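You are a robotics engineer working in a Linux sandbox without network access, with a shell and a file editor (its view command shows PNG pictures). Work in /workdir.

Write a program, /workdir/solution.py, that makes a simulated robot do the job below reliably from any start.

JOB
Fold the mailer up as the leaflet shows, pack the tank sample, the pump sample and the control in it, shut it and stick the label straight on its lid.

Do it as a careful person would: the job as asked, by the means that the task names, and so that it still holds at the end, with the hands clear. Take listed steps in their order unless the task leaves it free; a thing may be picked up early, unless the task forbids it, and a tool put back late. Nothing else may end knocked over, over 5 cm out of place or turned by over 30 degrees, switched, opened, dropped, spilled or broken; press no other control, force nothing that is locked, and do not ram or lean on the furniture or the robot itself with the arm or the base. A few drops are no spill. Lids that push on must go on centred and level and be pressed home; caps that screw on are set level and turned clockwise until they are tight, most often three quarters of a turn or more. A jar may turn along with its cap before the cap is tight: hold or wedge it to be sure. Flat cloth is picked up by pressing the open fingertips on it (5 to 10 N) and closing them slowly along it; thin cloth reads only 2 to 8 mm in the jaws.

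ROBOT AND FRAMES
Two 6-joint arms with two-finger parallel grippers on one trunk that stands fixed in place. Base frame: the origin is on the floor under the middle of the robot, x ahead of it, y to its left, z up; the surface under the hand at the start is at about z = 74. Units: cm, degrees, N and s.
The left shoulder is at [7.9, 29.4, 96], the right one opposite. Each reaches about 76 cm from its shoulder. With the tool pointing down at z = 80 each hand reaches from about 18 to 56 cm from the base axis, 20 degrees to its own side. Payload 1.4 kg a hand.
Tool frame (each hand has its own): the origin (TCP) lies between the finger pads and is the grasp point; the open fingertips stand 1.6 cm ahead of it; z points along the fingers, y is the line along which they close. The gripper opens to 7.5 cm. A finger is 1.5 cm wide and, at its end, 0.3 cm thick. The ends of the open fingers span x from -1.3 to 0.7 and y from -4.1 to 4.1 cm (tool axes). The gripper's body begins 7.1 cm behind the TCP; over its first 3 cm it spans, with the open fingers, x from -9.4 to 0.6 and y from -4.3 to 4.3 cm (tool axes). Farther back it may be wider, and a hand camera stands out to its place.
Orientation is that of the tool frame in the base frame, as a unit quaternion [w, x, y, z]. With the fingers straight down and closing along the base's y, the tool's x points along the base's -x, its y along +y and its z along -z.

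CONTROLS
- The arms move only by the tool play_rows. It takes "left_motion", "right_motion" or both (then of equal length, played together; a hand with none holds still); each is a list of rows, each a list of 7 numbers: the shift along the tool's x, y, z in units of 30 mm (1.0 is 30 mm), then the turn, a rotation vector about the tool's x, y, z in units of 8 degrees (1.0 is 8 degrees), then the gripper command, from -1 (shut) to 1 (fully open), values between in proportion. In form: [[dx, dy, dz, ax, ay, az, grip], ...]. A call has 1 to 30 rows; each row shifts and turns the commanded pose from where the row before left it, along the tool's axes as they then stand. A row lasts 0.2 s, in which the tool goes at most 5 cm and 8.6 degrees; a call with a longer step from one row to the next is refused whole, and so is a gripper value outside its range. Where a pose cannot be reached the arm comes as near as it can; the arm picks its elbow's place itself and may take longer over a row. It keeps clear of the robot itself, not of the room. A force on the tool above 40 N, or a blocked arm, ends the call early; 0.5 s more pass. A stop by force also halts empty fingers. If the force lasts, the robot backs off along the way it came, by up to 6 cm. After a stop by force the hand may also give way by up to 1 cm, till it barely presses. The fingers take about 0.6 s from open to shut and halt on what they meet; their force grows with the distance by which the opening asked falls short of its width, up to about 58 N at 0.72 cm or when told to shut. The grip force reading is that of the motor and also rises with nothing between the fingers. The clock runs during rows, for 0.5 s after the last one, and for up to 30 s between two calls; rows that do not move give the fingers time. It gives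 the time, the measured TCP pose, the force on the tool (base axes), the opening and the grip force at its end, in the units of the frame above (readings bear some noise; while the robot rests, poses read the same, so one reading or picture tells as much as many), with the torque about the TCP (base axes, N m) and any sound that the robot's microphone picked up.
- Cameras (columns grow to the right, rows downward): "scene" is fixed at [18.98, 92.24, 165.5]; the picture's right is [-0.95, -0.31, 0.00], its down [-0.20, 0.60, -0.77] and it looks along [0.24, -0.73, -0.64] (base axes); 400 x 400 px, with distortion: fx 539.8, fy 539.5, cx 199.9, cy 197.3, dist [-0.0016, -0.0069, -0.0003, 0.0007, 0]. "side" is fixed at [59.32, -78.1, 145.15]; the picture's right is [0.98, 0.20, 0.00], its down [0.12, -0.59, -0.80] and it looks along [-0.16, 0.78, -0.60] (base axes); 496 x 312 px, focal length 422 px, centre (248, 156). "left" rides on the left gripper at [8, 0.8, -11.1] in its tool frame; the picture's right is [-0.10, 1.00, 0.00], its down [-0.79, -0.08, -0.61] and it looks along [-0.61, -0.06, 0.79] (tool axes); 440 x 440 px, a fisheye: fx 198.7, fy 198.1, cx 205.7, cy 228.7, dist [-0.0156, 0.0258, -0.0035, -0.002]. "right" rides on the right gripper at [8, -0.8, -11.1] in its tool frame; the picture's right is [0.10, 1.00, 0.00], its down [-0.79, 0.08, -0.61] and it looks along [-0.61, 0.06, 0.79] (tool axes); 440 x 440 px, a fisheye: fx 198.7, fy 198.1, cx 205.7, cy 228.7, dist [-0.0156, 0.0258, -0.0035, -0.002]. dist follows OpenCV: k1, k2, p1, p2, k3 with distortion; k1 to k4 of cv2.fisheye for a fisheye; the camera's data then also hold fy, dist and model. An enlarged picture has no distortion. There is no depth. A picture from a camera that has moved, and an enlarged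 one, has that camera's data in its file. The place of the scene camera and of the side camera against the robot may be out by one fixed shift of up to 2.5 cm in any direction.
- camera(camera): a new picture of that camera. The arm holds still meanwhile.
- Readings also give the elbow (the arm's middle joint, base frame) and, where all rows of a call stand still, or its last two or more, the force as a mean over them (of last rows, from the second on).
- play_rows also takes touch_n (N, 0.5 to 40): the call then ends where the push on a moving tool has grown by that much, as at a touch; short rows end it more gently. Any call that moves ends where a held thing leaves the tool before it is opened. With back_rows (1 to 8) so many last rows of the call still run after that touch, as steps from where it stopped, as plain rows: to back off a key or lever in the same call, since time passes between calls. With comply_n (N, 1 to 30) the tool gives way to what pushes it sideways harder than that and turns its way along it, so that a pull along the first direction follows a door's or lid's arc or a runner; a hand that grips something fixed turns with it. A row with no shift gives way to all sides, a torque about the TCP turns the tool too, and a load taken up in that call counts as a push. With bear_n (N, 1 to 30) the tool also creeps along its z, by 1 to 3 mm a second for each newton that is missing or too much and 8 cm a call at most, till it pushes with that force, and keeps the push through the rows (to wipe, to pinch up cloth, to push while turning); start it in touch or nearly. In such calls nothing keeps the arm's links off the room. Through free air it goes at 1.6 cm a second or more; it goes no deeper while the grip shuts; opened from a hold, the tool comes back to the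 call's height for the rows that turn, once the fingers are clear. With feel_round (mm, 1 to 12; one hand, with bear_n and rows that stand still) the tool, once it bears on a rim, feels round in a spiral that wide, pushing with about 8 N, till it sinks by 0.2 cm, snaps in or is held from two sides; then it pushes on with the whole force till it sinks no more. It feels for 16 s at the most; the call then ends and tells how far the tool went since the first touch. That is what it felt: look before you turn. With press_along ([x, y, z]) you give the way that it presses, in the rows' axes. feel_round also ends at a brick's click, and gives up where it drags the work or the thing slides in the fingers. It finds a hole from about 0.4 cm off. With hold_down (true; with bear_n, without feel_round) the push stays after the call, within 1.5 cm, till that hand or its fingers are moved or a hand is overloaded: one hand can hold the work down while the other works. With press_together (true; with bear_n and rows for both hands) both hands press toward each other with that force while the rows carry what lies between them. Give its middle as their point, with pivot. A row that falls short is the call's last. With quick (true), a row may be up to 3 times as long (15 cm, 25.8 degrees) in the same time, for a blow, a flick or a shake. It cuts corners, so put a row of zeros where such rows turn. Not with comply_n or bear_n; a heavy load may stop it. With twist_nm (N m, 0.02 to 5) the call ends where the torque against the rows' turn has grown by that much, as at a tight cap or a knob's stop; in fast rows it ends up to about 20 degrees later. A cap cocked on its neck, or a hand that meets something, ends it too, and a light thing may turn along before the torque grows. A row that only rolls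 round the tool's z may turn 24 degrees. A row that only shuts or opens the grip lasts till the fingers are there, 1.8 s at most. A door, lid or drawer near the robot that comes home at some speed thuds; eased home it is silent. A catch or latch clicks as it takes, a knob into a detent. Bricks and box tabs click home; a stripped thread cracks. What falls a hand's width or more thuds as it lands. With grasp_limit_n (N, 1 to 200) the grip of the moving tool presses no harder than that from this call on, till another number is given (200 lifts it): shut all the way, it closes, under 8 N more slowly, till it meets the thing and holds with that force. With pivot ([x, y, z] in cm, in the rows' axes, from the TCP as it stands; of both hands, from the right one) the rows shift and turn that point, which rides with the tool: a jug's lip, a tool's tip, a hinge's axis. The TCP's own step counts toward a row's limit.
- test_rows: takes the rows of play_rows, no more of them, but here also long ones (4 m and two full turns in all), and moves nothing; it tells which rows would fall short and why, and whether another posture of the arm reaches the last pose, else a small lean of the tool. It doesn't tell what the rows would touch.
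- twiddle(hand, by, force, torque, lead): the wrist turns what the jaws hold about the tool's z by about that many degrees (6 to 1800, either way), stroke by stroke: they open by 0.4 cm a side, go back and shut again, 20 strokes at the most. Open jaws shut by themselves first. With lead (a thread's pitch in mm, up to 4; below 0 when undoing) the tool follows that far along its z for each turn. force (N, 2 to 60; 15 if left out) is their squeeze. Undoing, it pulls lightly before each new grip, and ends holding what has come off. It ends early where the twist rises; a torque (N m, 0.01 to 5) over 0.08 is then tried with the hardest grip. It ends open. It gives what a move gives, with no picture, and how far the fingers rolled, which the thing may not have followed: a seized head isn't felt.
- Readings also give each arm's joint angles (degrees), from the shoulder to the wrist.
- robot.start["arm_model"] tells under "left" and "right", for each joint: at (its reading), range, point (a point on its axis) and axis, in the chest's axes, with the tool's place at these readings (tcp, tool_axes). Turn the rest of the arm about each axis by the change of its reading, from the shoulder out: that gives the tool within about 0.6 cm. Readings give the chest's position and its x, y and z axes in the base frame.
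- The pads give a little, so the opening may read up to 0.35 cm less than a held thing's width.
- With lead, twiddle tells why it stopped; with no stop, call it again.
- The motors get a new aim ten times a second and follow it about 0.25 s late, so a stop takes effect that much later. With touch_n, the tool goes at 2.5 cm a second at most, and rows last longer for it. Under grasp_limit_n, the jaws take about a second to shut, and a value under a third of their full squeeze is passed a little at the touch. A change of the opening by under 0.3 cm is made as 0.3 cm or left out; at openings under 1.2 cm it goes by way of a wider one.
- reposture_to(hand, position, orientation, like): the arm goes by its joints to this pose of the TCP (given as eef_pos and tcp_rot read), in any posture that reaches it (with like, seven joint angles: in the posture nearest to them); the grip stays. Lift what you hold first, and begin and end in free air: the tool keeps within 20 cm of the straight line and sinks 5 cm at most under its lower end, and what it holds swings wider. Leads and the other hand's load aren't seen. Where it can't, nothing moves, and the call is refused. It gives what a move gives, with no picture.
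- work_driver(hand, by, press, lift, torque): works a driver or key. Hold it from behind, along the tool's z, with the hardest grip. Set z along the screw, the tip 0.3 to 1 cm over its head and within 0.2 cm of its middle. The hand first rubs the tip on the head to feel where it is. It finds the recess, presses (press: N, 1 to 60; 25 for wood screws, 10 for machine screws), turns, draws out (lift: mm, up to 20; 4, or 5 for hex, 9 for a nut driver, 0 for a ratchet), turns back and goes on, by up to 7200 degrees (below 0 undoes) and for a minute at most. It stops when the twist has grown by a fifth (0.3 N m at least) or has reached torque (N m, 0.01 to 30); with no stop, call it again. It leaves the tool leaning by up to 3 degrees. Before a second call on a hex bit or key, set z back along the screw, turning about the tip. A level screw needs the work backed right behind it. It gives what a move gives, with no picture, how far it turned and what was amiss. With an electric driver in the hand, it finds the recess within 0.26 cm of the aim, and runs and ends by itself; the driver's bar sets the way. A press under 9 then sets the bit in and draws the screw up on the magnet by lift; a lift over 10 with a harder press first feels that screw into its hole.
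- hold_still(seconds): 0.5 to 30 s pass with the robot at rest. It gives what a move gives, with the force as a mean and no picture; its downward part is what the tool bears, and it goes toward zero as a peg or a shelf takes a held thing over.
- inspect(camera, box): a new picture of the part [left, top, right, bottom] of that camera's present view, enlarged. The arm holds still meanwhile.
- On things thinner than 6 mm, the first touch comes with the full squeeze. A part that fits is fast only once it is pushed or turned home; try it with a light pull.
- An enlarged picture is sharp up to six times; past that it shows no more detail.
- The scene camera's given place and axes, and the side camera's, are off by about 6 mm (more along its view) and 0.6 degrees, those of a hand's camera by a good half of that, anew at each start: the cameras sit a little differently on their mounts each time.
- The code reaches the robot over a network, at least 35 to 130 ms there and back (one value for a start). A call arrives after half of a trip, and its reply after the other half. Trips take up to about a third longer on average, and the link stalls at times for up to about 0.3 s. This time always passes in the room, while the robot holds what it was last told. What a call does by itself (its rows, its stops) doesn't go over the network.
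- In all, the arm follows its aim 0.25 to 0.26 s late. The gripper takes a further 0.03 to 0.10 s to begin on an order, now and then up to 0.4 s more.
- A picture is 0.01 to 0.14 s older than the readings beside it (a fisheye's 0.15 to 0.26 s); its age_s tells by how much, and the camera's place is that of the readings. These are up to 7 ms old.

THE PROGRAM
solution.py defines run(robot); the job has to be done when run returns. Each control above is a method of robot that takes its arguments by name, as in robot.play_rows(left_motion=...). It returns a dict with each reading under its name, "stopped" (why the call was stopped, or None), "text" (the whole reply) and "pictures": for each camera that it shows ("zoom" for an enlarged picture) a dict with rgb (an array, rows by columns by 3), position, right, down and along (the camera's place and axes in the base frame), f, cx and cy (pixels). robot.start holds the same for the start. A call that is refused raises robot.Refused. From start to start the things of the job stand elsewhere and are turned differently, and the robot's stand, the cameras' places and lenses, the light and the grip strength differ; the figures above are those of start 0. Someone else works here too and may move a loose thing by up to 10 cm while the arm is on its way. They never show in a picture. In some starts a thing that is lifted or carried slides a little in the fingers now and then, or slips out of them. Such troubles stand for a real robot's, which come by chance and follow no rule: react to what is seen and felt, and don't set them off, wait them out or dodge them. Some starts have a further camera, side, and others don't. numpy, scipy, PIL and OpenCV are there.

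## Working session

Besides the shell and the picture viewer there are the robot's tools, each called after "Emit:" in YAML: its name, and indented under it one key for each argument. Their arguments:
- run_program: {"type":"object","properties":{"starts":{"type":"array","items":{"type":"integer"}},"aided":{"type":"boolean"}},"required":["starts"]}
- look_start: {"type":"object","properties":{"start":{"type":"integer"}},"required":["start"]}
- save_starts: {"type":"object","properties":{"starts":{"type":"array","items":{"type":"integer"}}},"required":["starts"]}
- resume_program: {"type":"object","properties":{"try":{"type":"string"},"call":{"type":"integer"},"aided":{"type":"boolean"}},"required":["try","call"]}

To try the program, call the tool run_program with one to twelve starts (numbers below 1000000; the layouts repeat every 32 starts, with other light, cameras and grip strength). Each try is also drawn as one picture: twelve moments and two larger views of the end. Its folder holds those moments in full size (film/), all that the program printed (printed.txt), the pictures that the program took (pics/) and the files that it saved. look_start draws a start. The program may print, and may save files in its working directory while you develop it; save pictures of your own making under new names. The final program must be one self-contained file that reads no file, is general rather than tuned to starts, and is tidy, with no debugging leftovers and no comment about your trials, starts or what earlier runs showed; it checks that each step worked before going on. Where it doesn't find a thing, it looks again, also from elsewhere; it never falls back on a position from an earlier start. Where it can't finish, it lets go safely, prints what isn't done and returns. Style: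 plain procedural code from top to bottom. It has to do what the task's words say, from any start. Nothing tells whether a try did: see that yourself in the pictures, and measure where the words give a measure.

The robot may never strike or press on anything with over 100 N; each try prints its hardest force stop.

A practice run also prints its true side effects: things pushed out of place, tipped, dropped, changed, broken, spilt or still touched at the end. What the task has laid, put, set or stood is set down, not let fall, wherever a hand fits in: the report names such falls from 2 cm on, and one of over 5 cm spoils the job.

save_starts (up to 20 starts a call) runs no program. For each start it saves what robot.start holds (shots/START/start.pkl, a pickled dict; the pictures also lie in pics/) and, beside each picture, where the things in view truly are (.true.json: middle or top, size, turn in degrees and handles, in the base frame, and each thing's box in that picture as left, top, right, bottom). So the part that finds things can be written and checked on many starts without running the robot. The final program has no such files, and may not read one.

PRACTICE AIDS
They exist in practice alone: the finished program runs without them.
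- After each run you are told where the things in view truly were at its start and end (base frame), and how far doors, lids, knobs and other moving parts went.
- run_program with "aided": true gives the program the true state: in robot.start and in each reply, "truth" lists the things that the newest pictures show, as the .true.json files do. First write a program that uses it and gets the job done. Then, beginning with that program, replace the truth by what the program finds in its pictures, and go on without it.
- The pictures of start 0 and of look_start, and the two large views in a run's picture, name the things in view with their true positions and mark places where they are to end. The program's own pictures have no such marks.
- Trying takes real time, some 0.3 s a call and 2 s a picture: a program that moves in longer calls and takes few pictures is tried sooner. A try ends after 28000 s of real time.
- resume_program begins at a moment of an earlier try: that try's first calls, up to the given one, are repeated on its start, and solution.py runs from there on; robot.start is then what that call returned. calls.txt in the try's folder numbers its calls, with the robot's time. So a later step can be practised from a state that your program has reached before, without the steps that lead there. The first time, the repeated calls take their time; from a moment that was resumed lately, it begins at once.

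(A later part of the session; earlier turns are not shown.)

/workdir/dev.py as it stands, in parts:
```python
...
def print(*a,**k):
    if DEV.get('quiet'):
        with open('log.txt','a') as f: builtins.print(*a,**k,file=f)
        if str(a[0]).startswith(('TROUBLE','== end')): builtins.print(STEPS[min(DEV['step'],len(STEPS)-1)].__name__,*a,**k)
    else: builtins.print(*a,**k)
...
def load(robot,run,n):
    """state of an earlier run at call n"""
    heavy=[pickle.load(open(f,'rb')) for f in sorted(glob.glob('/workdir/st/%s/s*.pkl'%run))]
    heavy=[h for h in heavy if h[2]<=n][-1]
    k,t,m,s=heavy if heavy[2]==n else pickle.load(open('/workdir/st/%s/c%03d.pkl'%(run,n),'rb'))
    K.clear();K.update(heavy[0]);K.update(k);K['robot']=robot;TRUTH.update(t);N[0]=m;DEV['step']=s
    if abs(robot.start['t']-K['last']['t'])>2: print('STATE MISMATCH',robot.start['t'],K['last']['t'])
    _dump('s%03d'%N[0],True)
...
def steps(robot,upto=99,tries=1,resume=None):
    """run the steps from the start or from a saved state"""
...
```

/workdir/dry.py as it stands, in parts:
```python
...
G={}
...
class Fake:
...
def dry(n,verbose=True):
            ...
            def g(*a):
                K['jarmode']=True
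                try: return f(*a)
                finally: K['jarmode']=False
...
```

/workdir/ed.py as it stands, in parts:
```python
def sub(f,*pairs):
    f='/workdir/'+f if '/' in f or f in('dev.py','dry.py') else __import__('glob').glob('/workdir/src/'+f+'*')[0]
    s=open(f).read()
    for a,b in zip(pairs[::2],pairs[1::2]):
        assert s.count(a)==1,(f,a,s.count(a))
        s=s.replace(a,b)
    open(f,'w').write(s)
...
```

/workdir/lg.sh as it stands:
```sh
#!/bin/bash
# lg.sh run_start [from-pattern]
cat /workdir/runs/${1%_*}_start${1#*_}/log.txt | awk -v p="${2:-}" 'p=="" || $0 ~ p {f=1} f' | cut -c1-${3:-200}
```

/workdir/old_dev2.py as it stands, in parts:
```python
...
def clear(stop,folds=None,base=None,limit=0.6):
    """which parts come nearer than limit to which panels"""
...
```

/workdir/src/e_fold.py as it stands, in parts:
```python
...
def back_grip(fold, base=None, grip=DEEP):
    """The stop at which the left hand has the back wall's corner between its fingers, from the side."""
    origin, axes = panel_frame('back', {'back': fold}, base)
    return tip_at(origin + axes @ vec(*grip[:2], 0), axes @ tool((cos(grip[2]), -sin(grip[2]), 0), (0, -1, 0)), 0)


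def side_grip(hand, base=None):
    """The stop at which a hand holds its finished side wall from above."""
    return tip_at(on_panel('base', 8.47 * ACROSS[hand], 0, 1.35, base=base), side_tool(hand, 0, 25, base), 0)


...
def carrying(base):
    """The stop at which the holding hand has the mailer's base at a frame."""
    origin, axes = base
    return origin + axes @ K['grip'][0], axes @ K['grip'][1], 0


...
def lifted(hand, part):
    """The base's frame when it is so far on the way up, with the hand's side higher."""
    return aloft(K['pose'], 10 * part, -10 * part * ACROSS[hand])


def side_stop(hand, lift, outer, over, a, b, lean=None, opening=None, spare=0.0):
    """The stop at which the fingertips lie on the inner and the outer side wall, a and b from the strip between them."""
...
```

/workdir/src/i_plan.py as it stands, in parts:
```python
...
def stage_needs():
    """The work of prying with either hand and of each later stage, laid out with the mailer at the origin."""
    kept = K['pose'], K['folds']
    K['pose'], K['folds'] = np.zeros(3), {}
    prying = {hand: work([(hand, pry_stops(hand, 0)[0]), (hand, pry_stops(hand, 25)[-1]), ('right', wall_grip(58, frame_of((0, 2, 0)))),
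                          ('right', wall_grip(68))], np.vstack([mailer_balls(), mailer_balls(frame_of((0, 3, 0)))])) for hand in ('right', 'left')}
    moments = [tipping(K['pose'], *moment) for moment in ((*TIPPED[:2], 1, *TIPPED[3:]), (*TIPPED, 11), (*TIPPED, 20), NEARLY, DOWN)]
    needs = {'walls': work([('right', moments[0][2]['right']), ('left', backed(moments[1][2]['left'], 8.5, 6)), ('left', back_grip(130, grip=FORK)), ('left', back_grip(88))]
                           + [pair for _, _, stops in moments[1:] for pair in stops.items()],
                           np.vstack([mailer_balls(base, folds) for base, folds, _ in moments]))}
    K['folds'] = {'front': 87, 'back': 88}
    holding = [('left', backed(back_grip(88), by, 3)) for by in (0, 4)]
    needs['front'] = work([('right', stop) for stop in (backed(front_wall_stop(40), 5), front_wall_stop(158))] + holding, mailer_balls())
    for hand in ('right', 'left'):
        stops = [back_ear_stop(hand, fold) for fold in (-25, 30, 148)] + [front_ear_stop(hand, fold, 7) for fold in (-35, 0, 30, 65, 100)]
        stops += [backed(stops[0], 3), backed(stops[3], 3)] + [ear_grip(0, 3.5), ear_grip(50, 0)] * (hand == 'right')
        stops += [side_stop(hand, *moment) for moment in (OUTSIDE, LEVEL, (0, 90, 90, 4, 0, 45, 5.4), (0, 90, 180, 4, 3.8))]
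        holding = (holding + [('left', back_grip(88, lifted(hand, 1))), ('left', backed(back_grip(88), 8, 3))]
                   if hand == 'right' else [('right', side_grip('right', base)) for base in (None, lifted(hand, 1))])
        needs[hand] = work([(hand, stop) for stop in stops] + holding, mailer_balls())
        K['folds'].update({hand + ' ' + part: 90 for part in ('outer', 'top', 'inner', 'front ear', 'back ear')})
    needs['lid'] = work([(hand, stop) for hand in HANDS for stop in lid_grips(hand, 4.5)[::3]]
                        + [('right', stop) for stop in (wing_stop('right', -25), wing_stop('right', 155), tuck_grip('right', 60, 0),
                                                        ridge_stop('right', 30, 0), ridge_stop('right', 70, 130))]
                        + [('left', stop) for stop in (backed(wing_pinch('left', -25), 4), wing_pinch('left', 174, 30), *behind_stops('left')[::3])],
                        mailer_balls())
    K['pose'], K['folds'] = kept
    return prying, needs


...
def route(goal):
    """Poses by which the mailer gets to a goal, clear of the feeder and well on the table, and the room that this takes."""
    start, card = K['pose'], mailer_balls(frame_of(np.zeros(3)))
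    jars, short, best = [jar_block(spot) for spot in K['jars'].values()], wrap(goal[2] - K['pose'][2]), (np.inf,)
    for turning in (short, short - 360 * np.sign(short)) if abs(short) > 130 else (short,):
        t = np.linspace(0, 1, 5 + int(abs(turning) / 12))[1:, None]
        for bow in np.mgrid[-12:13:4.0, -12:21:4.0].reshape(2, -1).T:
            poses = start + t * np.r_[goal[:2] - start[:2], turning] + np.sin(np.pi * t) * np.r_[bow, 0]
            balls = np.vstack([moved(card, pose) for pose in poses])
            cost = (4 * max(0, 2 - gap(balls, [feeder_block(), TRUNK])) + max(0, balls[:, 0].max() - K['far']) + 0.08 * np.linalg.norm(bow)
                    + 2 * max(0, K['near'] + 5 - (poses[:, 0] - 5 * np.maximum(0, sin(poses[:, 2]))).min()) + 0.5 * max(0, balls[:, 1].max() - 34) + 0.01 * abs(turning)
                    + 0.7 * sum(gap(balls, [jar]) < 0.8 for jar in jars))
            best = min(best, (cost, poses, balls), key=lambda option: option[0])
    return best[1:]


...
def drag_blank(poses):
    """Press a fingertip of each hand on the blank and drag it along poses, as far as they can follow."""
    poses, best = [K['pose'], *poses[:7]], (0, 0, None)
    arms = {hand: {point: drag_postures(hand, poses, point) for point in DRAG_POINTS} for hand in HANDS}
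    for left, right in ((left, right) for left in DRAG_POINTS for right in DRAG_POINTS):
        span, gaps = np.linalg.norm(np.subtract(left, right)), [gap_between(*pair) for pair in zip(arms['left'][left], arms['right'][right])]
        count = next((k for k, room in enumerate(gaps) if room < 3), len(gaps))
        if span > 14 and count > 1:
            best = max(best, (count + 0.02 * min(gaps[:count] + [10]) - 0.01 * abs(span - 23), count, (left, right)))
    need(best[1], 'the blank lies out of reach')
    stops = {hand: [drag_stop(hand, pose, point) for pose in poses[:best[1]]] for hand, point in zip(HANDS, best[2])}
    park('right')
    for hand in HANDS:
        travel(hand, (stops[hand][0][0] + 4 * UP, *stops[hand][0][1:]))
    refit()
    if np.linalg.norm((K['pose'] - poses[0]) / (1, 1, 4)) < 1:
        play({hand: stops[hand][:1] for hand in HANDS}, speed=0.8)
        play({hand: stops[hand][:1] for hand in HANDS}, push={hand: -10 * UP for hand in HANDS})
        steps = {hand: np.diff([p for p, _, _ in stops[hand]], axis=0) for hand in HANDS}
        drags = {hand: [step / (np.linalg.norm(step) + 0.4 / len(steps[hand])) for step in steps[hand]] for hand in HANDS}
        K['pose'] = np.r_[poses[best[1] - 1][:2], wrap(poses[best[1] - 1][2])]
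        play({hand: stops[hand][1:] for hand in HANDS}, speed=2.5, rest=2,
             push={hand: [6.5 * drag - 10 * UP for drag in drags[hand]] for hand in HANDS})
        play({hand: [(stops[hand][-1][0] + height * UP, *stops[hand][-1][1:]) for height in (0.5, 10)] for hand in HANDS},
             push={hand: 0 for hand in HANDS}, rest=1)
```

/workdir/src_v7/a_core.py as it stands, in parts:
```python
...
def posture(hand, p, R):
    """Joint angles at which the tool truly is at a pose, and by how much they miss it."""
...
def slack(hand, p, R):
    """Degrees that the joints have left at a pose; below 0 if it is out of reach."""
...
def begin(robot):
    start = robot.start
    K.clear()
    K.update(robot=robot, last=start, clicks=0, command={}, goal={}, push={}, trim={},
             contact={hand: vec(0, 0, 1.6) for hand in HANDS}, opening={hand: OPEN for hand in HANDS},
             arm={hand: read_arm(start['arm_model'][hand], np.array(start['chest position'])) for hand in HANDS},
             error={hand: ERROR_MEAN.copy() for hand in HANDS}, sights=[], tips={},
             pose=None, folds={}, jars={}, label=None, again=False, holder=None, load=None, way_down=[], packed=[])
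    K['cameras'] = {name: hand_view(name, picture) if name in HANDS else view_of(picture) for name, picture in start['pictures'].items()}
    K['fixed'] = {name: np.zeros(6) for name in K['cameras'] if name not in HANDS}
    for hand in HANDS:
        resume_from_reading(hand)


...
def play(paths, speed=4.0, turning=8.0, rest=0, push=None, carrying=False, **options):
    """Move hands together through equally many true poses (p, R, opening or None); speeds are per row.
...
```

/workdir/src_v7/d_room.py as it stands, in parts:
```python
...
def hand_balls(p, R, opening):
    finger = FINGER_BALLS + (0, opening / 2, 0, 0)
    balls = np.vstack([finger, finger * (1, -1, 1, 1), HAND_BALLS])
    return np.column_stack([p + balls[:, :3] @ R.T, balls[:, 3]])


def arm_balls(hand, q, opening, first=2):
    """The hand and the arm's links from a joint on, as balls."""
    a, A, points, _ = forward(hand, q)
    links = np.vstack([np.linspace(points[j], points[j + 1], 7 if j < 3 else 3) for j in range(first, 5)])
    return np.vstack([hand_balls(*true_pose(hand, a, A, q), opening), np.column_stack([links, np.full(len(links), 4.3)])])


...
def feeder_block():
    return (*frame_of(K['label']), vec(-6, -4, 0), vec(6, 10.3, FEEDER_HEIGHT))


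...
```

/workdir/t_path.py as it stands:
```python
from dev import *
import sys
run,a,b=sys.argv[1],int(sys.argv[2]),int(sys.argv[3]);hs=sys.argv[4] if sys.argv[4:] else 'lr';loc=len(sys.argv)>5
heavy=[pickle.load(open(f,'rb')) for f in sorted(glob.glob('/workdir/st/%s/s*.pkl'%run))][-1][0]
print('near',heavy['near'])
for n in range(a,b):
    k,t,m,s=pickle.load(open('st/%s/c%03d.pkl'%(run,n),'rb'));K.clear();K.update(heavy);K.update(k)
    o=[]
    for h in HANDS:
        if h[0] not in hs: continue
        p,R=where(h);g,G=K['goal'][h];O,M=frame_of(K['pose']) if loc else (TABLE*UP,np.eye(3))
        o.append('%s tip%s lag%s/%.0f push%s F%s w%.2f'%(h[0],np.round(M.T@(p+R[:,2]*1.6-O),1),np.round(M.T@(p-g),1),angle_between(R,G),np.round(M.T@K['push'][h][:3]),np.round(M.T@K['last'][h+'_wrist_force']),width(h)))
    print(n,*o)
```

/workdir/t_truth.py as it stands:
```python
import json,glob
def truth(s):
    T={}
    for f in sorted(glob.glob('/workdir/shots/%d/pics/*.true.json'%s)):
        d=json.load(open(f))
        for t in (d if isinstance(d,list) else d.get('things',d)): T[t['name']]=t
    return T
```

```bash
cd /workdir; diff src_v7/i_plan.py src/i_plan.py; python3 t_path.py 122_110 82 86 lr | cut -c1-220;  python3 t_path.py 122_110 105 109 lr | cut -c1-220; python3 t_path.py 122_110 128 132 lr | cut -c1-220; python3 t_path.py 122_110 151 155 lr | cut -c1-220; python3 t_path.py 122_117 74 78 lr | cut -c1-220; python3 t_path.py 122_117 97 101 lr | cut -c1-220; python3 t_path.py 122_143 89 93 lr | cut -c1-220
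```

```text
20,21c20,21
<     moments = [tipping(K['pose'], *moment) for moment in ((*TIPPED[:2], 1, *TIPPED[3:]), (*TIPPED, 6), (*TIPPED, 18), NEARLY, DOWN)]
<     needs = {'walls': work([('right', moments[0][2]['right']), ('left', backed(moments[1][2]['left'], 8.5, 6)), ('left', back_grip(130))]
---
>     moments = [tipping(K['pose'], *moment) for moment in ((*TIPPED[:2], 1, *TIPPED[3:]), (*TIPPED, 11), (*TIPPED, 20), NEARLY, DOWN)]
>     needs = {'walls': work([('right', moments[0][2]['right']), ('left', backed(moments[1][2]['left'], 8.5, 6)), ('left', back_grip(130, grip=FORK)), ('left', back_grip(88))]
98a99,101
>     for name in JARS:
>         if name not in K['jars'] and name not in K['packed']:
>             search_jar(name)
160c163
<         play({hand: stops[hand][:1] for hand in HANDS}, push={hand: -7 * UP for hand in HANDS})
---
>         play({hand: stops[hand][:1] for hand in HANDS}, push={hand: -10 * UP for hand in HANDS})
165c168
<              push={hand: [6.5 * drag - 7 * UP for drag in drags[hand]] for hand in HANDS})
---
>              push={hand: [6.5 * drag - 10 * UP for drag in drags[hand]] for hand in HANDS})
near 24.0
82 l tip[47.6 15.5 0.9] lag[0.1 -0.1 0.4]/1 push[0 0 0] F[-2 1 2] w0.00 r tip[35 -2.7 0.8] lag[0.1 0.1 0.3]/0 push[0 0 0] F[-1 -3 2] w0.00
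83 l tip[47.2 15.7 0.2] lag[-0.3 0.1 -0.3]/1 push[0 0 -10] F[-1 1 13] w0.00 r tip[34.8 -3 0.4] lag[-0.1 -0.2 -0.1]/1 push[0 0 -10] F[-1 0 10] w0.00
84 l tip[34.6 11.9 0.2] lag[0 0 0]/0 push[0 0 0] F[0 1 0] w0.00 r tip[46.2 -6 0.6] lag[0 0 0]/0 push[0 0 0] F[2 2 0] w0.00
85 l tip[34.6 11.9 0.2] lag[0 0 0]/0 push[0 0 0] F[0 0 0] w0.00 r tip[46.2 -6 0.6] lag[0 0 0]/0 push[0 0 0] F[2 1 1] w0.00
near 24.0
105 l tip[41.7 17.1 0.7] lag[0.2 0 0.2]/0 push[0 0 0] F[0 0 1] w0.00 r tip[58.9 1.9 1] lag[0.2 0 0.5]/0 push[0 0 0] F[2 1 1] w0.00
106 l tip[41.3 17.2 0.2] lag[-0.2 0 -0.3]/0 push[0 0 -10] F[-4 2 11] w0.00 r tip[58.7 1.7 0.3] lag[0 -0.2 -0.2]/1 push[0 0 -10] F[-12 -7 14] w0.00
107 l tip[52.7 18.6 0.6] lag[0 0 0]/0 push[0 0 0] F[0 1 1] w0.00 r tip[47.4 -1.5 0.9] lag[0 0 0]/0 push[0 0 0] F[0 0 0] w0.00
108 l tip[52.7 18.6 0.6] lag[0 0 0]/0 push[0 0 0] F[0 0 0] w0.00 r tip[47.1 -1.8 0.7] lag[-0.3 -0.2 -0.1]/1 push[0 0 0] F[0 0 0] w0.00
near 24.0
128 l tip[47.1 19.7 0.7] lag[0.1 0 0.2]/0 push[0 0 0] F[1 0 2] w0.00 r tip[33 2.4 0.8] lag[0.1 0.1 0.3]/0 push[0 0 0] F[0 0 2] w0.00
129 l tip[46.8 19.7 0.2] lag[-0.2 0 -0.3]/0 push[0 0 -10] F[0 0 12] w0.00 r tip[32.8 2.3 0.4] lag[-0.1 -0.1 -0.1]/0 push[0 0 -10] F[-1 -2 11] w0.00
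130 l tip[44.2 18.2 0.8] lag[0 0 0]/0 push[0 0 0] F[0 -1 1] w0.00 r tip[36.1 -1.7 0.6] lag[0 0 0]/0 push[0 0 0] F[2 4 1] w0.00
131 l tip[44.2 18.2 0.8] lag[0 0 0]/0 push[0 0 0] F[-2 0 0] w0.00 r tip[36 -1.6 0.6] lag[-0.1 0.1 0]/0 push[0 0 0] F[0 0 0] w0.00
near 24.0
151 l tip[44.8 18.9 0.8] lag[0.1 0.1 0.3]/0 push[0 0 0] F[-4 2 2] w0.00 r tip[35 -1 0.8] lag[0.2 0.1 0.3]/0 push[0 0 0] F[0 0 1] w0.00
152 l tip[44.4 18.9 0.2] lag[-0.3 0.1 -0.3]/1 push[0 0 -10] F[0 0 10] w0.00 r tip[34.7 -1.3 0.4] lag[0 -0.2 -0.1]/1 push[0 0 -10] F[-1 0 10] w0.00
153 l tip[32.1 8.5 0.2] lag[-0.5 -1.5 -0.3]/4 push[-3 -6 -10] F[1 2 5] w0.00 r tip[48.4 -6.3 0.5] lag[0.5 -0.1 0]/1 push[6 1 -10] F[-5 -1 7] w0.00
154 l tip[32.3 10.1 10.2] lag[-0.3 0 -0.3]/1 push[0 0 0] F[0 0 -1] w0.00 r tip[47.8 -6.2 10.2] lag[-0.1 -0.1 -0.3]/1 push[0 0 0] F[1 0 0] w0.00
near 24.25
74 l tip[38.8 14.8 0.7] lag[0.1 -0.3 0.2]/0 push[0 0 0] F[0 0 2] w0.00 r tip[56.6 0.4 1] lag[0.2 -0.1 0.5]/0 push[0 0 0] F[-4 -2 2] w0.00
75 l tip[38.5 15 0.3] lag[-0.1 -0.1 -0.2]/0 push[0 0 -10] F[2 0 9] w0.00 r tip[56.5 0.1 0.3] lag[0.1 -0.3 -0.2]/1 push[0 0 -10] F[1 1 12] w0.00
76 l tip[52.3 18.8 0.6] lag[0 0 0]/0 push[0 0 0] F[1 0 0] w0.00 r tip[47.1 -1.2 0.9] lag[0 0 0]/0 push[0 0 0] F[1 -1 0] w0.00
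77 l tip[52.3 18.9 0.6] lag[0 0 0]/0 push[0 0 0] F[1 -1 1] w0.00 r tip[46.7 -1.4 0.7] lag[-0.4 -0.2 -0.2]/1 push[0 0 0] F[0 0 0] w0.00
near 24.25
97 l tip[45.8 20.1 0.8] lag[0.2 0.2 0.3]/0 push[0 0 0] F[0 0 3] w0.00 r tip[49.1 -2.8 0.7] lag[0.1 0 0.2]/0 push[0 0 0] F[-2 -1 1] w0.00
98 l tip[45.4 20.1 0.3] lag[-0.2 0.2 -0.2]/1 push[0 0 -10] F[-3 1 11] w0.00 r tip[49 -3 0.3] lag[0 -0.1 -0.2]/0 push[0 0 -10] F[-5 -2 11] w0.00
99 l tip[53.3 13.5 0.5] lag[-0.2 -1.1 -0.1]/2 push[3 -6 -10] F[-2 3 8] w0.00 r tip[34.9 3.8 0.5] lag[0.6 1.7 -0.1]/4 push[-5 4 -10] F[4 -1 8] w0.00
100 l tip[53.1 14.5 10.1] lag[-0.3 -0.1 -0.4]/0 push[0 0 0] F[0 1 -1] w0.00 r tip[34.1 2.3 9.8] lag[-0.1 0.3 -0.7]/1 push[0 0 0] F[0 0 -1] w0.00
near 30.0
89 l tip[52.5 11.7 4.5] lag[-0.1 0.1 0]/0 push[0 0 0] F[-1 0 0] w0.00 r tip[45.6 -9.8 4.9] lag[-0.1 -0.1 0.4]/0 push[0 0 0] F[-4 -3 0] w0.00
90 l tip[52.8 11.5 0.8] lag[0.2 -0.1 0.3]/0 push[0 0 0] F[-2 1 2] w0.00 r tip[45.9 -9.6 1] lag[0.2 0.1 0.5]/0 push[0 0 0] F[2 0 1] w0.00
91 l tip[52.9 11.4 0.7] lag[0 0 0]/0 push[0 0 0] F[2 -1 0] w0.00 r tip[45.6 -9.9 0.5] lag[0 0 0]/0 push[0 0 0] F[0 0 2] w0.00
92 l tip[52.9 11.5 0.7] lag[0 0.1 0]/0 push[0 0 0] F[3 -1 0] w0.00 r tip[45.6 -9.8 0.6] lag[0 0.1 0]/0 push[0 0 0] F[0 0 0] w0.00
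```

```bash
cd /workdir; python3 t_path.py 122_119 218 234 lr loc | cut -c1-220; echo; python3 t_path.py 122_119 249 273 lr loc | cut -c1-220; echo; ./lg.sh 122_98 '== 5' 200
```

```text
near 26.25
218 l tip[-7.4 5.9 5.2] lag[0 -0.2 -0.6]/1 push[0 0 -10] F[-1 0 8] w0.26 r tip[19.1 1 7.9] lag[0.1 -0.2 0]/0 push[0 0 0] F[0 -3 0] w4.73
219 l tip[-7.4 5.9 5.2] lag[0 -0.2 -0.6]/1 push[0 0 -10] F[0 0 7] w0.26 r tip[24.1 0.1 11.9] lag[0 0.1 0.2]/0 push[0 0 0] F[1 3 2] w1.04
220 l tip[-8.2 5.8 13.9] lag[0.1 0 -0.5]/1 push[0 0 0] F[-2 4 -2] w0.23 r tip[24.2 0.1 11.9] lag[0.1 0.1 0.2]/0 push[0 0 0] F[-1 0 2] w1.04
221 l tip[-8.2 5.8 13.8] lag[0 -0.1 -0.6]/1 push[0 0 0] F[-1 2 -1] w0.23 r tip[20.7 0.1 7.4] lag[-0.3 0.1 0.8]/1 push[0 0 0] F[-1 -1 3] w5.02
222 l tip[-7.1 6.2 6.7] lag[0.3 0.3 0.8]/2 push[0 0 0] F[-1 0 2] w0.23 r tip[14.2 0.1 8.1] lag[0 0.1 0.2]/0 push[0 0 0] F[1 -5 2] w5.05
223 l tip[-7.2 6.3 6.1] lag[0.1 0.4 0.2]/1 push[0 0 -10] F[1 -1 11] w0.23 r tip[14.2 0 8.1] lag[0 0 0.2]/0 push[0 0 0] F[0 -1 0] w5.05
224 l tip[-7.2 6.3 6.1] lag[0.2 0.4 0.3]/1 push[0 0 -10] F[0 2 10] w0.23 r tip[9.5 -0.5 8.9] lag[-0.5 -0.4 0.4]/1 push[-2 0 0] F[1 -1 1] w5.05
225 l tip[-7.2 6.3 6.1] lag[0.2 0.4 0.2]/1 push[0 0 -10] F[0 1 10] w0.23 r tip[6.2 0.7 5.7] lag[0 0.7 0.8]/2 push[0 0 -4] F[2 0 6] w5.31
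226 l tip[-7.6 6.7 6.1] lag[-0.3 0.8 0.2]/2 push[0 0 -10] F[-3 1 10] w0.23 r tip[7.1 1.3 5.4] lag[-0.6 1.3 1.4]/6 push[0 0 -17] F[6 -7 23] w4.23
227 l tip[-7.5 6.7 6.1] lag[-0.2 0.8 0.2]/2 push[0 0 -10] F[-2 1 11] w0.23 r tip[8.6 -0.3 1.5] lag[0.1 -0.3 -0.5]/1 push[0 0 -3] F[1 0 1] w1.10
228 l tip[-7.5 6.7 6.1] lag[-0.2 0.8 0.2]/2 push[0 0 -10] F[-2 1 10] w0.23 r tip[8.6 -0.3 1.4] lag[0.1 -0.3 -0.6]/1 push[0 0 -3] F[-2 1 0] w0.00
229 l tip[-7.5 6.7 6.1] lag[-0.2 0.7 0.2]/2 push[0 0 -10] F[-2 0 11] w0.23 r tip[8.6 -1 0.4] lag[0.6 -0.9 -1.6]/3 push[0 0 -10] F[-1 1 5] w0.00
230 l tip[-7.5 6.7 6.1] lag[-0.2 0.7 0.2]/2 push[0 0 -10] F[-3 2 10] w0.23 r tip[8 0 1.8] lag[0 0 -0.2]/0 push[0 0 0] F[-6 5 -3] w0.00
231 l tip[-7.5 6.7 6.1] lag[-0.2 0.7 0.2]/2 push[0 0 -10] F[-3 1 10] w0.23 r tip[8.1 -0.1 1.7] lag[0.1 -0.1 -0.2]/0 push[0 0 0] F[-2 1 -1] w0.00
232 l tip[-7.5 6.7 6.1] lag[-0.2 0.7 0.2]/2 push[0 0 -10] F[-3 1 9] w0.23 r tip[8 -0.1 1.7] lag[0 -0.1 -0.2]/0 push[0 0 0] F[-2 0 -1] w2.99
233 l tip[-7.5 6.7 6.1] lag[-0.2 0.7 0.2]/2 push[0 0 -10] F[-4 1 11] w0.23 r tip[7.2 -4.3 8.5] lag[-0.3 0.1 -0.1]/1 push[0 0 0] F[0 0 -1] w2.99

near 26.25
249 l tip[-44.5 -16.3 22.4] lag[0 0.2 0]/0 push[0 0 0] F[-2 1 0] w7.51 r tip[46.7 -20.8 22.3] lag[0.1 0.1 -0.1]/0 push[0 0 0] F[0 1 0] w7.51
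250 l tip[-14 7.2 7.9] lag[0 -0.1 0.1]/1 push[0 0 0] F[-1 -2 1] w3.51 r tip[46.7 -20.9 22.3] lag[0.1 0.1 -0.1]/0 push[0 0 0] F[-1 0 0] w7.51
251 l tip[-8.4 6.7 5.4] lag[0 0 -0.2]/0 push[0 0 0] F[-3 4 -2] w3.51 r tip[46.7 -20.9 22.3] lag[0.1 0.1 -0.1]/0 push[0 0 0] F[0 1 0] w7.51
252 l tip[-7.5 6.5 5.3] lag[0 -0.1 0.1]/1 push[0 0 0] F[-1 1 0] w0.23 r tip[46.7 -20.9 22.3] lag[0 0.1 -0.1]/0 push[0 0 0] F[0 1 0] w7.51
253 l tip[-7.4 5.3 5.5] lag[0 0 0.1]/1 push[0 0 0] F[-3 4 -3] w0.23 r tip[46.7 -20.9 22.3] lag[0 0.1 -0.1]/0 push[0 0 0] F[0 1 1] w7.51
254 l tip[-7.5 5.3 5.3] lag[-0.1 0 -0.1]/1 push[0 0 -10] F[-2 1 11] w0.23 r tip[46.7 -20.9 22.3] lag[0 0.1 -0.1]/0 push[0 0 0] F[0 1 0] w7.51
255 l tip[-7.5 5.3 5.3] lag[-0.1 0 -0.1]/1 push[0 0 -10] F[0 -1 10] w0.23 r tip[24.1 0.1 11.9] lag[0.1 0.1 0.2]/0 push[0 0 0] F[1 -1 2] w0.99
256 l tip[-8.4 5.2 13.9] lag[0 -0.1 -0.5]/1 push[0 0 0] F[1 0 -1] w0.23 r tip[24.2 0.1 11.9] lag[0.1 0.1 0.2]/0 push[0 0 0] F[0 1 1] w0.99
257 l tip[-8.7 5.3 13.7] lag[-0.2 0 -0.7]/2 push[0 0 0] F[-1 0 -1] w0.23 r tip[20.9 0.2 7.7] lag[-0.1 0.2 1]/1 push[0 0 0] F[1 -4 6] w4.96
258 l tip[-7.5 5.6 6.1] lag[0 0.3 0.2]/1 push[0 0 0] F[-3 0 0] w0.23 r tip[14.5 0 7.7] lag[0.3 0 -0.1]/0 push[0 0 0] F[2 0 0] w4.99
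259 l tip[-7.7 5.3 5.3] lag[-0.2 0 -0.5]/2 push[0 0 -10] F[-3 1 7] w0.23 r tip[14.4 0 7.7] lag[0.2 0 -0.1]/0 push[0 0 0] F[1 0 0] w4.99
260 l tip[-7.7 5.3 5.3] lag[-0.2 0 -0.5]/2 push[0 0 -10] F[-1 -1 9] w0.23 r tip[9.7 -0.4 8.9] lag[-0.3 -0.4 0.3]/1 push[-2 0 0] F[1 0 1] w4.99
261 l tip[-7.8 5.4 5.3] lag[-0.2 0 -0.5]/2 push[0 0 -10] F[-2 0 9] w0.23 r tip[7.2 0.3 4.6] lag[0.9 0.3 -0.1]/1 push[0 0 -4] F[4 -1 6] w5.31
262 l tip[-7.8 5.4 5.3] lag[-0.2 0 -0.6]/2 push[0 0 -10] F[-1 -1 10] w0.23 r tip[8.2 0.5 2.6] lag[0.4 0.5 -1.2]/2 push[0 0 -17] F[5 -7 19] w4.61
263 l tip[-7.7 5.5 5.5] lag[-0.2 0.2 -0.3]/1 push[0 0 -10] F[0 0 0] w0.23 r tip[8.6 -0.7 1.3] lag[0.1 -0.6 -0.7]/3 push[0 0 -3] F[1 -1 1] w1.10
264 l tip[-7.8 5.4 5.3] lag[-0.3 0.1 -0.6]/2 push[0 0 -10] F[-2 0 9] w0.23 r tip[8.5 -0.7 1.2] lag[0 -0.7 -0.8]/3 push[0 0 -3] F[1 -1 1] w1.10
265 l tip[-7.8 5.4 5.3] lag[-0.3 0.1 -0.6]/2 push[0 0 -10] F[-1 0 9] w0.23 r tip[8.6 -0.7 1.2] lag[0.1 -0.7 -0.8]/2 push[0 0 -3] F[2 -2 1] w1.16
266 l tip[-7.8 5.4 5.3] lag[-0.3 0.1 -0.6]/2 push[0 0 -10] F[-1 -1 8] w0.23 r tip[8.6 -0.7 1.2] lag[0.1 -0.7 -0.8]/2 push[0 0 -3] F[2 -1 0] w1.16
267 l tip[-7.8 5.4 5.3] lag[-0.3 0.1 -0.6]/2 push[0 0 -10] F[-2 0 8] w0.23 r tip[8.6 -0.7 1.2] lag[0.1 -0.6 -0.8]/3 push[0 0 -3] F[3 -2 2] w1.04
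268 l tip[-8.3 5.9 5.3] lag[-0.7 0.5 -0.6]/2 push[0 0 -10] F[-4 0 8] w0.26 r tip[8.2 -0.7 0.9] lag[0.2 -0.6 -1]/3 push[0 0 -10] F[6 -4 9] w1.48
269 l tip[-8.2 5.8 5.3] lag[-0.7 0.4 -0.6]/2 push[0 0 -10] F[-2 1 7] w0.26 r tip[8 -0.6 1] lag[0 -0.6 -1]/2 push[0 0 0] F[-1 3 -2] w0.93
270 l tip[-8.2 5.8 5.3] lag[-0.6 0.4 -0.6]/2 push[0 0 -10] F[-2 1 7] w0.26 r tip[8 -0.6 1] lag[0 -0.6 -1]/2 push[0 0 0] F[0 1 -2] w0.90
271 l tip[-8.2 5.8 5.3] lag[-0.6 0.4 -0.6]/2 push[0 0 -10] F[-2 -1 9] w0.23 r tip[7.9 -0.4 1.1] lag[-0.1 -0.4 -0.8]/2 push[0 0 0] F[-1 1 -2] w3.02
272 l tip[-8.1 5.8 5.3] lag[-0.6 0.4 -0.6]/2 push[0 0 -10] F[-2 -1 10] w0.26 r tip[7.5 -4.2 8.5] lag[0 0.1 -0.1]/0 push[0 0 0] F[-4 4 -2] w2.99

== 5 fold_right_ears call 175 t=287 wall=757
   #181 [37.3 2.2 -79] err [0.1 0 0.1] q90/71 
   #199 [37.2 2.2 -79] err [0.3 0.1 0.2]   RbkE=82(87)
   #214 [37.3 2.2 -79] err [0 0.3 0.1] q83/71  ~RfrE=99(85)
== 6 fold_right_side call 214 t=358 wall=1015
   ! 223 stopped in row 26 (right hand): the held thing left the tool; the commanded pose is now the measured one
TROUBLE 232 fold_right_side the right side wall did not click home
   #243 [37.2 2.8 -79] err [0.1 0.1 0.4]   ~fr=85(86) ~bk=82(83) ~RfrE=89 ~RbkE=89 ~Router=90(56) ~Rtop=71(43) ~Rinner=108(71)
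   #246 [37.2 2.8 -79] err [0.1 0.1 0.4]   ~bk=82(83)
   ! 258 heard: click
== end call 262 t=459 wall=1312
```

```bash
cd /workdir; cp -r src src_v8; cat > t_u.py <<'E'
from dev import *
import sys
run,n=sys.argv[1],int(sys.argv[2])
heavy=[pickle.load(open(f,'rb')) for f in sorted(glob.glob('/workdir/st/%s/s*.pkl'%run))][-1][0]
k,t,m,s=pickle.load(open('st/%s/c%03d.pkl'%(run,n),'rb'));K.clear();K.update(heavy);K.update(k)
print(K['pose'],K['sites'],K['label'])
K['folds'].update({'right outer':0})
for nm in ('OUTSIDE','UNDER','TOUCH','HALF','LEVEL'):
    s=side_stop('right',*globals()[nm]);print(nm,gap(hand_balls(*s),[feeder_block()]),slack('right',*s[:2]))
E
python3 t_u.py 122_119 220; cat ed.py; cat dry.py | head -80
```

```text
[37.04 9.92 -80.28] {'walls': array([39, 8, -85]), 'pry': array([37.5, 10, -90]), 'right': array([37.5, 10, -80]), 'left': array([42, 2, -95]), 'lid': array([40.5, 0, -85]), 'front': array([39, 10, -80])} [45.12 -20.22 -86.54]
OUTSIDE 0.42895235496650064 33.20241251880283
UNDER -1.7 35.43284136610772
TOUCH -1.265042965139867 34.0863938461404
HALF 0.8216084959287588 36.017312383217224
LEVEL 1.6470606107712686 37.7978228863109
def sub(f,*pairs):
    f='/workdir/'+f if '/' in f or f in('dev.py','dry.py') else __import__('glob').glob('/workdir/src/'+f+'*')[0]
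    s=open(f).read()
    for a,b in zip(pairs[::2],pairs[1::2]):
        assert s.count(a)==1,(f,a,s.count(a))
        s=s.replace(a,b)
    open(f,'w').write(s)
def cut(f,start,end,new):
    """replace from start up to (not including) end"""
    f=__import__('glob').glob('/workdir/src/'+f+'*')[0];s=open(f).read()
    assert s.count(start)==1,(f,start,s.count(start))
    i=s.index(start);j=len(s) if end is None else s.index(end,i+1)
    open(f,'w').write(s[:i]+new+s[j:])
# kinematic dry run of the whole job with vision replaced by the truth
import sys,glob,pickle,time
G={}
for f in sorted(glob.glob('/workdir/src/*.py')): exec(compile(open(f).read(),f,'exec'),G)
globals().update({k:v for k,v in G.items() if not k.startswith('__')})
from t_truth import truth
np.set_printoptions(precision=1,suppress=True,linewidth=200,formatter={'float':lambda x:'%g'%round(x+0.0,1)})
import os,traceback;NOSIDE=os.environ.get('NOSIDE')
class Fake:
    class Refused(Exception): pass
    def __init__(s,start):
        s.start=start;s.r={k:v for k,v in start.items() if k!='pictures'};s.r['t']=0;s.cmd={};s.log={};s.step='';s.calls=0;s.why={};s.pics=0
    def note(s,k,v,tag=''):
        d=s.log.setdefault(s.step,{})
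        if v<d.get(k,99):
            d[k]=v
            if v<3: s.why[s.step,k]=tag+'/'.join('%s%d'%(f.name[:9],f.lineno) for f in traceback.extract_stack()[3:] if '/src/' in f.filename and f.name not in('call','play','follow','move','shift'))[-20:]
    def setp(s,h,p,R,w=None):
        q,miss=inverse(h,p,R,reading(h)[2]);s.cmd[h]=(p,R)
        if miss>0.9 and os.environ.get('V') and 'v' not in s.log:
            s.log['v']={};print('MISS',h,p,np.degrees(reading(h)[2]),np.degrees(q),[(f.name,f.lineno) for f in traceback.extract_stack()[2:-4]])
        lim=K['arm'][h]['range'];s.note('slack',-10*miss if miss>0.9 else np.degrees(np.minimum(q-lim[:,0],lim[:,1]-q)).min(),'%s%d:'%(h[0],np.minimum(q-lim[:,0],lim[:,1]-q).argmin()))
        x,y,z,ww=Rotation.from_matrix(R).as_quat();a=np.zeros(7);a[JOINTS]=np.degrees(q)
        s.r.update({h+'_eef_pos':p,h+'_tcp_rot':[ww,x,y,z],h+'_joint angles':a});K['last']=s.r
        if w is not None: s.r[h+'_width']=max(w,3.5 if s.step in('x',) or K.get('jarmode') else 0.5)
    def play_rows(s,**a):
        s.calls+=1;n=len(a.get('left_motion') or a.get('right_motion'));s.r['t']+=0.2*n+0.7
        for i in range(n):
            for h in HANDS:
                if h+'_motion' in a:
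                    r=np.array(a[h+'_motion'][i]);p,R=s.cmd.get(h) or reading(h)[:2]
                    s.setp(h,p+R@r[:3]*3,R@turn(np.radians(r[3:6]*8)),(r[6]+1)/2*7.5)
            if i%2==0 or i==n-1:
                B={h:arm_balls(h,reading(h)[2],width(h)) for h in HANDS}
                for h in HANDS:
                    if K['label'] is not None and s.step!='stick_label': s.note('feeder',gap(B[h],[feeder_block()]))
                    if K['jars'] and not K.get('jarmode'): s.note('jars',gap(B[h],[jar_block(j) for j in K['jars'].values()]))
                    s.note('trunk',gap(hand_balls(*reading(h)[:2],OPEN),[TRUNK]))
                if K['label'] is not None and s.step in('raise_back_wall',) and width('right')<1 and K['way_down']:
                    p_,R_=where('right');g=wall_grip(68,(np.zeros(3),np.eye(3)));A_=R_@g[1].T;s.note('feeder',gap(mailer_balls((p_-A_@g[0],A_)),[feeder_block()]),'card')
                s.note('arms',gap_between(*B.values()))
        return dict(s.r,stopped=None,text='heard click' if a.get('grasp_limit_n')==30 else '')
    def reposture_to(s,**a): return dict(s.r,stopped=None,text='')
def dry(n,verbose=True):
    st=pickle.load(open(f'/workdir/shots/{n}/start.pkl','rb'));T=truth(n);rb=Fake(st);begin(rb);K['last']=rb.r
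    P=vec(*T['mailer']['centre'][:2],T['mailer']['yaw']);K['pose']=P
    def pics(k): rb.pics+=k
    def fake_refit(*a,**k):
        pts=mailer_balls()[:,:3];s=sum(showing(pts).values())
        if a and s<0.7: peek(a[0]);s=sum(showing(pts).values());rb.peeks+=1
        for n_ in set(k)-{'others'}: K['folds'].setdefault(n_.replace('_',' '),0)
        rb.note('shown',s);pics(len(showing(pts)))
    rb.peeks=0
    if NOSIDE: del K['fixed']['side']
    G.update(look=lambda *a:pics(1),fixed_views=lambda *a:[pics(2)],refit=fake_refit,
      find_jar=lambda v,name,near=None,*a:(vec(*T[name]['centre'][:2]) if near is None else near[:2]),find_label=lambda *a:vec(*T['label']['centre'][:2],T['label']['yaw']),measure_label_grip=lambda g:g,label_on_lid=lambda:np.zeros(3))
    x,y=np.mgrid[0:100:0.5,-60:70:0.5];edge={**dict.fromkeys((3,4,11,20,30,31),35),13:32,**dict.fromkeys((1,8,15,16,19),30),**dict.fromkeys((17,18,22,25,27,28),20)}.get(n,25)
    ymax=max(37,max(T[j]['centre'][1] for j in JARS)+4)
    if 'white lead' in T: ymax=min(c[1] for c in T['white lead']['corners'])
    G['bare_table']=lambda v:cv2.distanceTransform(np.uint8((x>edge)&(x<edge+43+10*(y>24))&(y<ymax-3*(x>edge+30))),cv2.DIST_L2,3)/2
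    G['table_edge']=lambda v:edge
    moves=[];G['PROBE']=lambda t:0;G['flap_angle']=lambda *a:85
    for nm in('clear_jars','pack_jar'):
        def wrapd(f):
            def g(*a):
                K['jarmode']=True
                try: return f(*a)
                finally: K['jarmode']=False
            return g
        G[nm]=wrapd(globals()[nm])
    G['carry_jar']=lambda a,b,*r:(moves.append('%s%s'%(K['load'][0],a[-1])) if rb.step!='pack_jars' else 0,carry_jar(a,b,*r))[1]
    G['drag_blank']=lambda p:(drag_blank(p),moves.append('drag%s'%K['pose']))[0]
    sq=[]
    G['print']=lambda *a:len(a)>2 and sq.append('%s:%s%s'%(rb.step[:12],a[1][0],a[2]))
    K['swing']={h:best_swing(h) for h in HANDS};play({h:way_out(h) for h in HANDS});t0=time.time()
    try:
        for step in STEPS[1:]:
            rb.step=step.__name__;step()
    except Trouble as e: print('  TROUBLE',rb.step,e)
    print(n,' '.join('%s%s'%(k[0],v) for k,v in list(K.get('sites',{}).items())[:6]),best_prying(K['sites']['pry'])[1][0],len(moves),'t=%d'%rb.r['t'])
```

```bash
cd /workdir; python3 - <<'E'
from ed import *
sub('i_',"for moment in (OUTSIDE, LEVEL, (0, 90, 90, 4, 0, 45, 5.4), (0, 90, 180, 4, 3.8))]","for moment in (OUTSIDE, UNDER, LEVEL, (0, 90, 90, 4, 0, 45, 5.4), (0, 90, 180, 4, 3.8))]",
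"""        play({hand: stops[hand][:1] for hand in HANDS}, push={hand: -10 * UP for hand in HANDS})
""","""        play({hand: stops[hand][:1] * 3 for hand in HANDS}, push={hand: [-force * UP for force in (3, 6, 9)] for hand in HANDS})
""",
"""        play({hand: stops[hand][1:] for hand in HANDS}, speed=2.5, rest=2,
             push={hand: [6.5 * drag - 10 * UP for drag in drags[hand]] for hand in HANDS})
""","""        play({hand: stops[hand][1:] for hand in HANDS}, speed=2, push={hand: [6 * drag - 9 * UP for drag in drags[hand]] for hand in HANDS})
""",
"""                    + 0.7 * sum(gap(balls, [jar]) < 0.8 for jar in jars))
            best = min(best, (cost, poses, balls), key=lambda option: option[0])
    return best[1:]
""","""                    + 0.7 * sum(gap(balls, [jar]) < 0.8 for jar in jars) + 4 * (turning * K['turning'] < 0))
            best = min(best, (cost, turning, poses, balls), key=lambda option: option[0])
    K['turning'] = best[1]
    return best[2:]
""")
sub('a_',"again=False,","again=False, turning=0,")
E
grep -n "route(" src/*.py | cut -c1-160; (V=1 OMP_NUM_THREADS=1 python3 dry.py 5 9 14 17 18 19 21 > /tmp/d1.txt 2>&1 &  V=1 OMP_NUM_THREADS=1 python3 dry.py 22 23 24 25 27 28 31 > /tmp/d2.txt 2>&1; wait); cat /tmp/d1.txt /tmp/d2.txt | cut -c1-330
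```

```text
src/e_fold.py:126:            follow(hand, [carrying(aloft(each, 0.3, 0)) for each in route(pose)[0]], speed=2, turning=5, carrying=True)
src/e_fold.py:211:    poses = route(beside(site, 0, *TIPPED[:2]))[0]
src/i_plan.py:105:def route(goal):
src/z_run.py:37:            poses, room = route(K['sites']['pry'])
src/z_run.py:45:    make_room(route(beside(K['sites']['walls'], 0, *TIPPED[:2]))[1], *(K['rooms'][stage] for stage in FOLDING))
5 w[37.5 -2 -85] p[34.5 0 -80] r[37.5 10 -70] l[40.5 -2 -95] l[40.5 0 -90] f[37.5 10 -70] l 1 t=682
      lift_front_w:trunk=-0.3(empt211/pry_front180) 
9 w[43.5 6 -75] p[39 4 -70] r[42 10 -85] l[40.5 -2 -95] l[40.5 0 -90] f[42 10 -85] l 3 t=706
      fold_right_s:feeder=0.2(_side98/raise_sid377) 
14 w[40.5 2 -80] p[36 2 -70] r[37.5 10 -70] l[40.5 -2 -95] l[40.5 0 -90] f[37.5 10 -70] l 5 t=745
17 w[39 -2 -85] p[34.5 -2 -90] r[39 6 -75] l[40.5 -2 -95] l[40.5 0 -90] f[39 6 -75] r 3 t=711
      raise_back_w:trunk=-0.6(p_and_f203/travel109) 
18 w[37.5 6 -90] p[37.5 8 -90] r[36 8 -75] l[40.5 -2 -95] l[40.5 0 -90] f[37.5 8 -70] l 1 t=680
      stand_front_:jars=-0.4(slide127) fold_right_e:jars=-0.2(fold_ears71/slide127) fold_right_s:jars=0.0(_side98/raise_sid380) fold_left_ea:jars=0.0(l91/take71/travel109) 
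19 w[46.5 6 -75] p[40.5 8 -60] r[39 14 -75] l[42 -2 -90] l[40.5 0 -90] f[39 14 -75] l 2 t=686
      fold_left_ea:feeder=-1.4(fold_ears71/slide127) fold_left_si:feeder=-2.0(_side98/raise_sid380) 
21 w[42 6 -75] p[37.5 6 -70] r[39 14 -75] l[40.5 0 -95] l[40.5 0 -90] f[39 14 -75] l 5 t=726
22 w[40.5 4 -80] p[34.5 4 -60] r[39 6 -90] l[40.5 -2 -95] l[40.5 0 -90] f[39 6 -90] l 1 t=670
      fold_right_e:feeder=0.2(old_back310/sweep264) fold_left_ea:jars=-0.1(hold_mail97/let_go81) 
23 w[39 8 -85] p[36 8 -85] r[34.5 8 -85] l[42 0 -90] l[40.5 0 -90] f[37.5 10 -70] l 1 t=676
      fold_right_e:feeder=-0.5(old_back310/sweep264) fold_left_ea:feeder=-0.3(old_back310/sweep264) fold_left_si:feeder=-1.2(_side98/raise_sid380) 
24 w[37.5 6 -90] p[34.5 6 -85] r[36 10 -70] l[40.5 -2 -95] l[40.5 0 -90] f[37.5 10 -70] l 0 t=652
25 w[40.5 2 -80] p[34.5 2 -60] r[40.5 4 -95] l[40.5 -2 -95] l[40.5 0 -90] f[40.5 4 -95] l 4 t=742
      fold_right_e:feeder=0.2(old_back310/sweep264) 
27 w[46.5 2 -80] p[39 4 -60] r[43.5 10 -85] l[40.5 -2 -95] l[40.5 0 -90] f[43.5 10 -85] l 3 t=711
      lift_front_w:feeder=-0.7(empt211/drag_blan164) fold_right_e:feeder=0.0(ld_fron336/travel109) fold_right_s:feeder=0.1(_side99/roll_over396) fold_left_si:feeder=0.0(_side98/raise_sid380) 
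28 w[40.5 2 -80] p[34.5 2 -60] r[37.5 10 -70] l[40.5 -2 -95] l[40.5 0 -90] f[37.5 10 -70] l 1 t=665
31 w[41 -2 -85] p[41 6 -70] r[41 -2 -85] l[41 -2 -90] l[41 0 -90] f[41 -2 -85] l 1 t=640
      raise_back_w:feeder=-0.2(cardtip_and_f225) 
```

```bash
cd /workdir; sed -n 80,120p dry.py; sed -n 376,381p src/e_fold.py; sed -n 124,128p src/e_fold.py; python3 - <<'E'
from t_truth import truth
for n in (19,23,21,27): print(n,truth(n)['label']['centre'],truth(n)['label']['yaw'])
E
```

```text
    print(n,' '.join('%s%s'%(k[0],v) for k,v in list(K.get('sites',{}).items())[:6]),best_prying(K['sites']['pry'])[1][0],len(moves),'t=%d'%rb.r['t'])
    lim=dict(shown=0.6,slack=-1,feeder=0.2,jars=0.2,trunk=-0.3,arms=-1.2)
    bad=['%s:%s=%.1f%s'%(s_[:12],k,v,'(%s)'%rb.why.get((s_,k)) if os.environ.get('V') else '') for s_,d in rb.log.items() for k,v in d.items() if v<lim[k]]
    if bad or sq: print('     ',*bad,'| squeeze' if sq else '',*sq)
if __name__=='__main__':
    for n in (map(int,sys.argv[1:]) if sys.argv[1:] else range(32)): dry(n)
    need(np.linalg.norm(where(other)[0] - carrying(lifted(hand, 1))[0]) < 2.5, f'the {other} hand cannot lift the mailer here')
    follow(hand, [side_stop(hand, *moment) for moment in (OUTSIDE, (*UNDER[:6], 1, UNDER[7]), UNDER)], speed=2)
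    steps = lerp(UNDER, TOUCH, 2) + lerp(TOUCH, HALF, 3) + lerp(HALF, LEVEL, 2)
    play({hand: [side_stop(hand, *step) for step in steps], other: [carrying(lifted(hand, step[0])) for step in steps]}, speed=1.2)
    shift(other, 0, push=-10 * UP)
    K['way_down'] = []
        if np.linalg.norm((pose - K['pose']) / (1.3, 1.5, 4.5)) > 1:
            follow(hand, [carrying(aloft(K['pose'], 0.3, 0))], push=0)
            follow(hand, [carrying(aloft(each, 0.3, 0)) for each in route(pose)[0]], speed=2, turning=5, carrying=True)
            follow(hand, [carrying(frame_of(pose))], push=-10 * UP, rest=1)
            K['pose'] = pose
19 [43.5, -22.2, 81.5] -102.0
23 [44.0, -20.6, 81.5] -87.0
21 [40.7, -23.8, 81.5] -76.0
27 [33.6, -24.3, 81.5] -105.0
```

```bash
cd /workdir; cat > t_v.py <<'E'
from dry import *
import dry as D
n=int(sys.argv[1])
orig=G['raise_side']
def rs(hand):
    print(hand,'pose',K['pose'],'site',K['sites'][hand],'holder',K['holder'])
    o=OTHER[hand]
    for part in (0,1):
        c=carrying(lifted(hand,part));g=side_grip(o,lifted(hand,part)) if hand=='left' else back_grip(88,lifted(hand,part))
        print('  ',part,c[0],g[0],gap(hand_balls(*c),[feeder_block()]),gap(hand_balls(*g),[feeder_block()]),gap(arm_balls(o,posture(o,*c[:2])[0],0),[feeder_block()]))
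    orig(hand)
G['raise_side']=rs
dry(n)
E
V=1 python3 t_v.py 19 | cut -c1-250
```

```text
right pose [39 14 -75] site [39 14 -75] holder left
   0 [40.3 25 77.3] [41.9 24 80] 38.91354286310478 37.906768306599204 38.91372504318814
   1 [40.2 25.4 85.4] [41.6 24.9 88.4] 39.40892953802318 39.283279558803464 39.4084264939243
left pose [42 -2 -90] site [42 -2 -90] holder right
   0 [36.4 -13.1 72] [41.3 -10.5 77] -0.9979143288334433 2.348847125754057 -0.9972840185637386
   1 [36.4 -12.6 80.1] [41.3 -10.9 85.4] 2.6417718941852355 4.966900987937061 2.6424747614732818
19 w[46.5 6 -75] p[40.5 8 -60] r[39 14 -75] l[42 -2 -90] l[40.5 0 -90] f[39 14 -75] l 2 t=686
      fold_left_ea:feeder=-1.4(fold_ears71/slide127) fold_left_si:feeder=-2.0(_side98/raise_sid380) 
```

```bash
cd /workdir; cat > solution.py <<'E'
import sys; sys.path.insert(0,'/workdir')
from dev import *
def run(robot):
    DEV['quiet']=True
    steps(robot,tries=4)
E
df -h /workdir | tail -1; du -sh views st runs
```

```text
/dev/vda        252G   11G   71G  14% /
4.5G	views
1.9G	st
3.1G	runs
```

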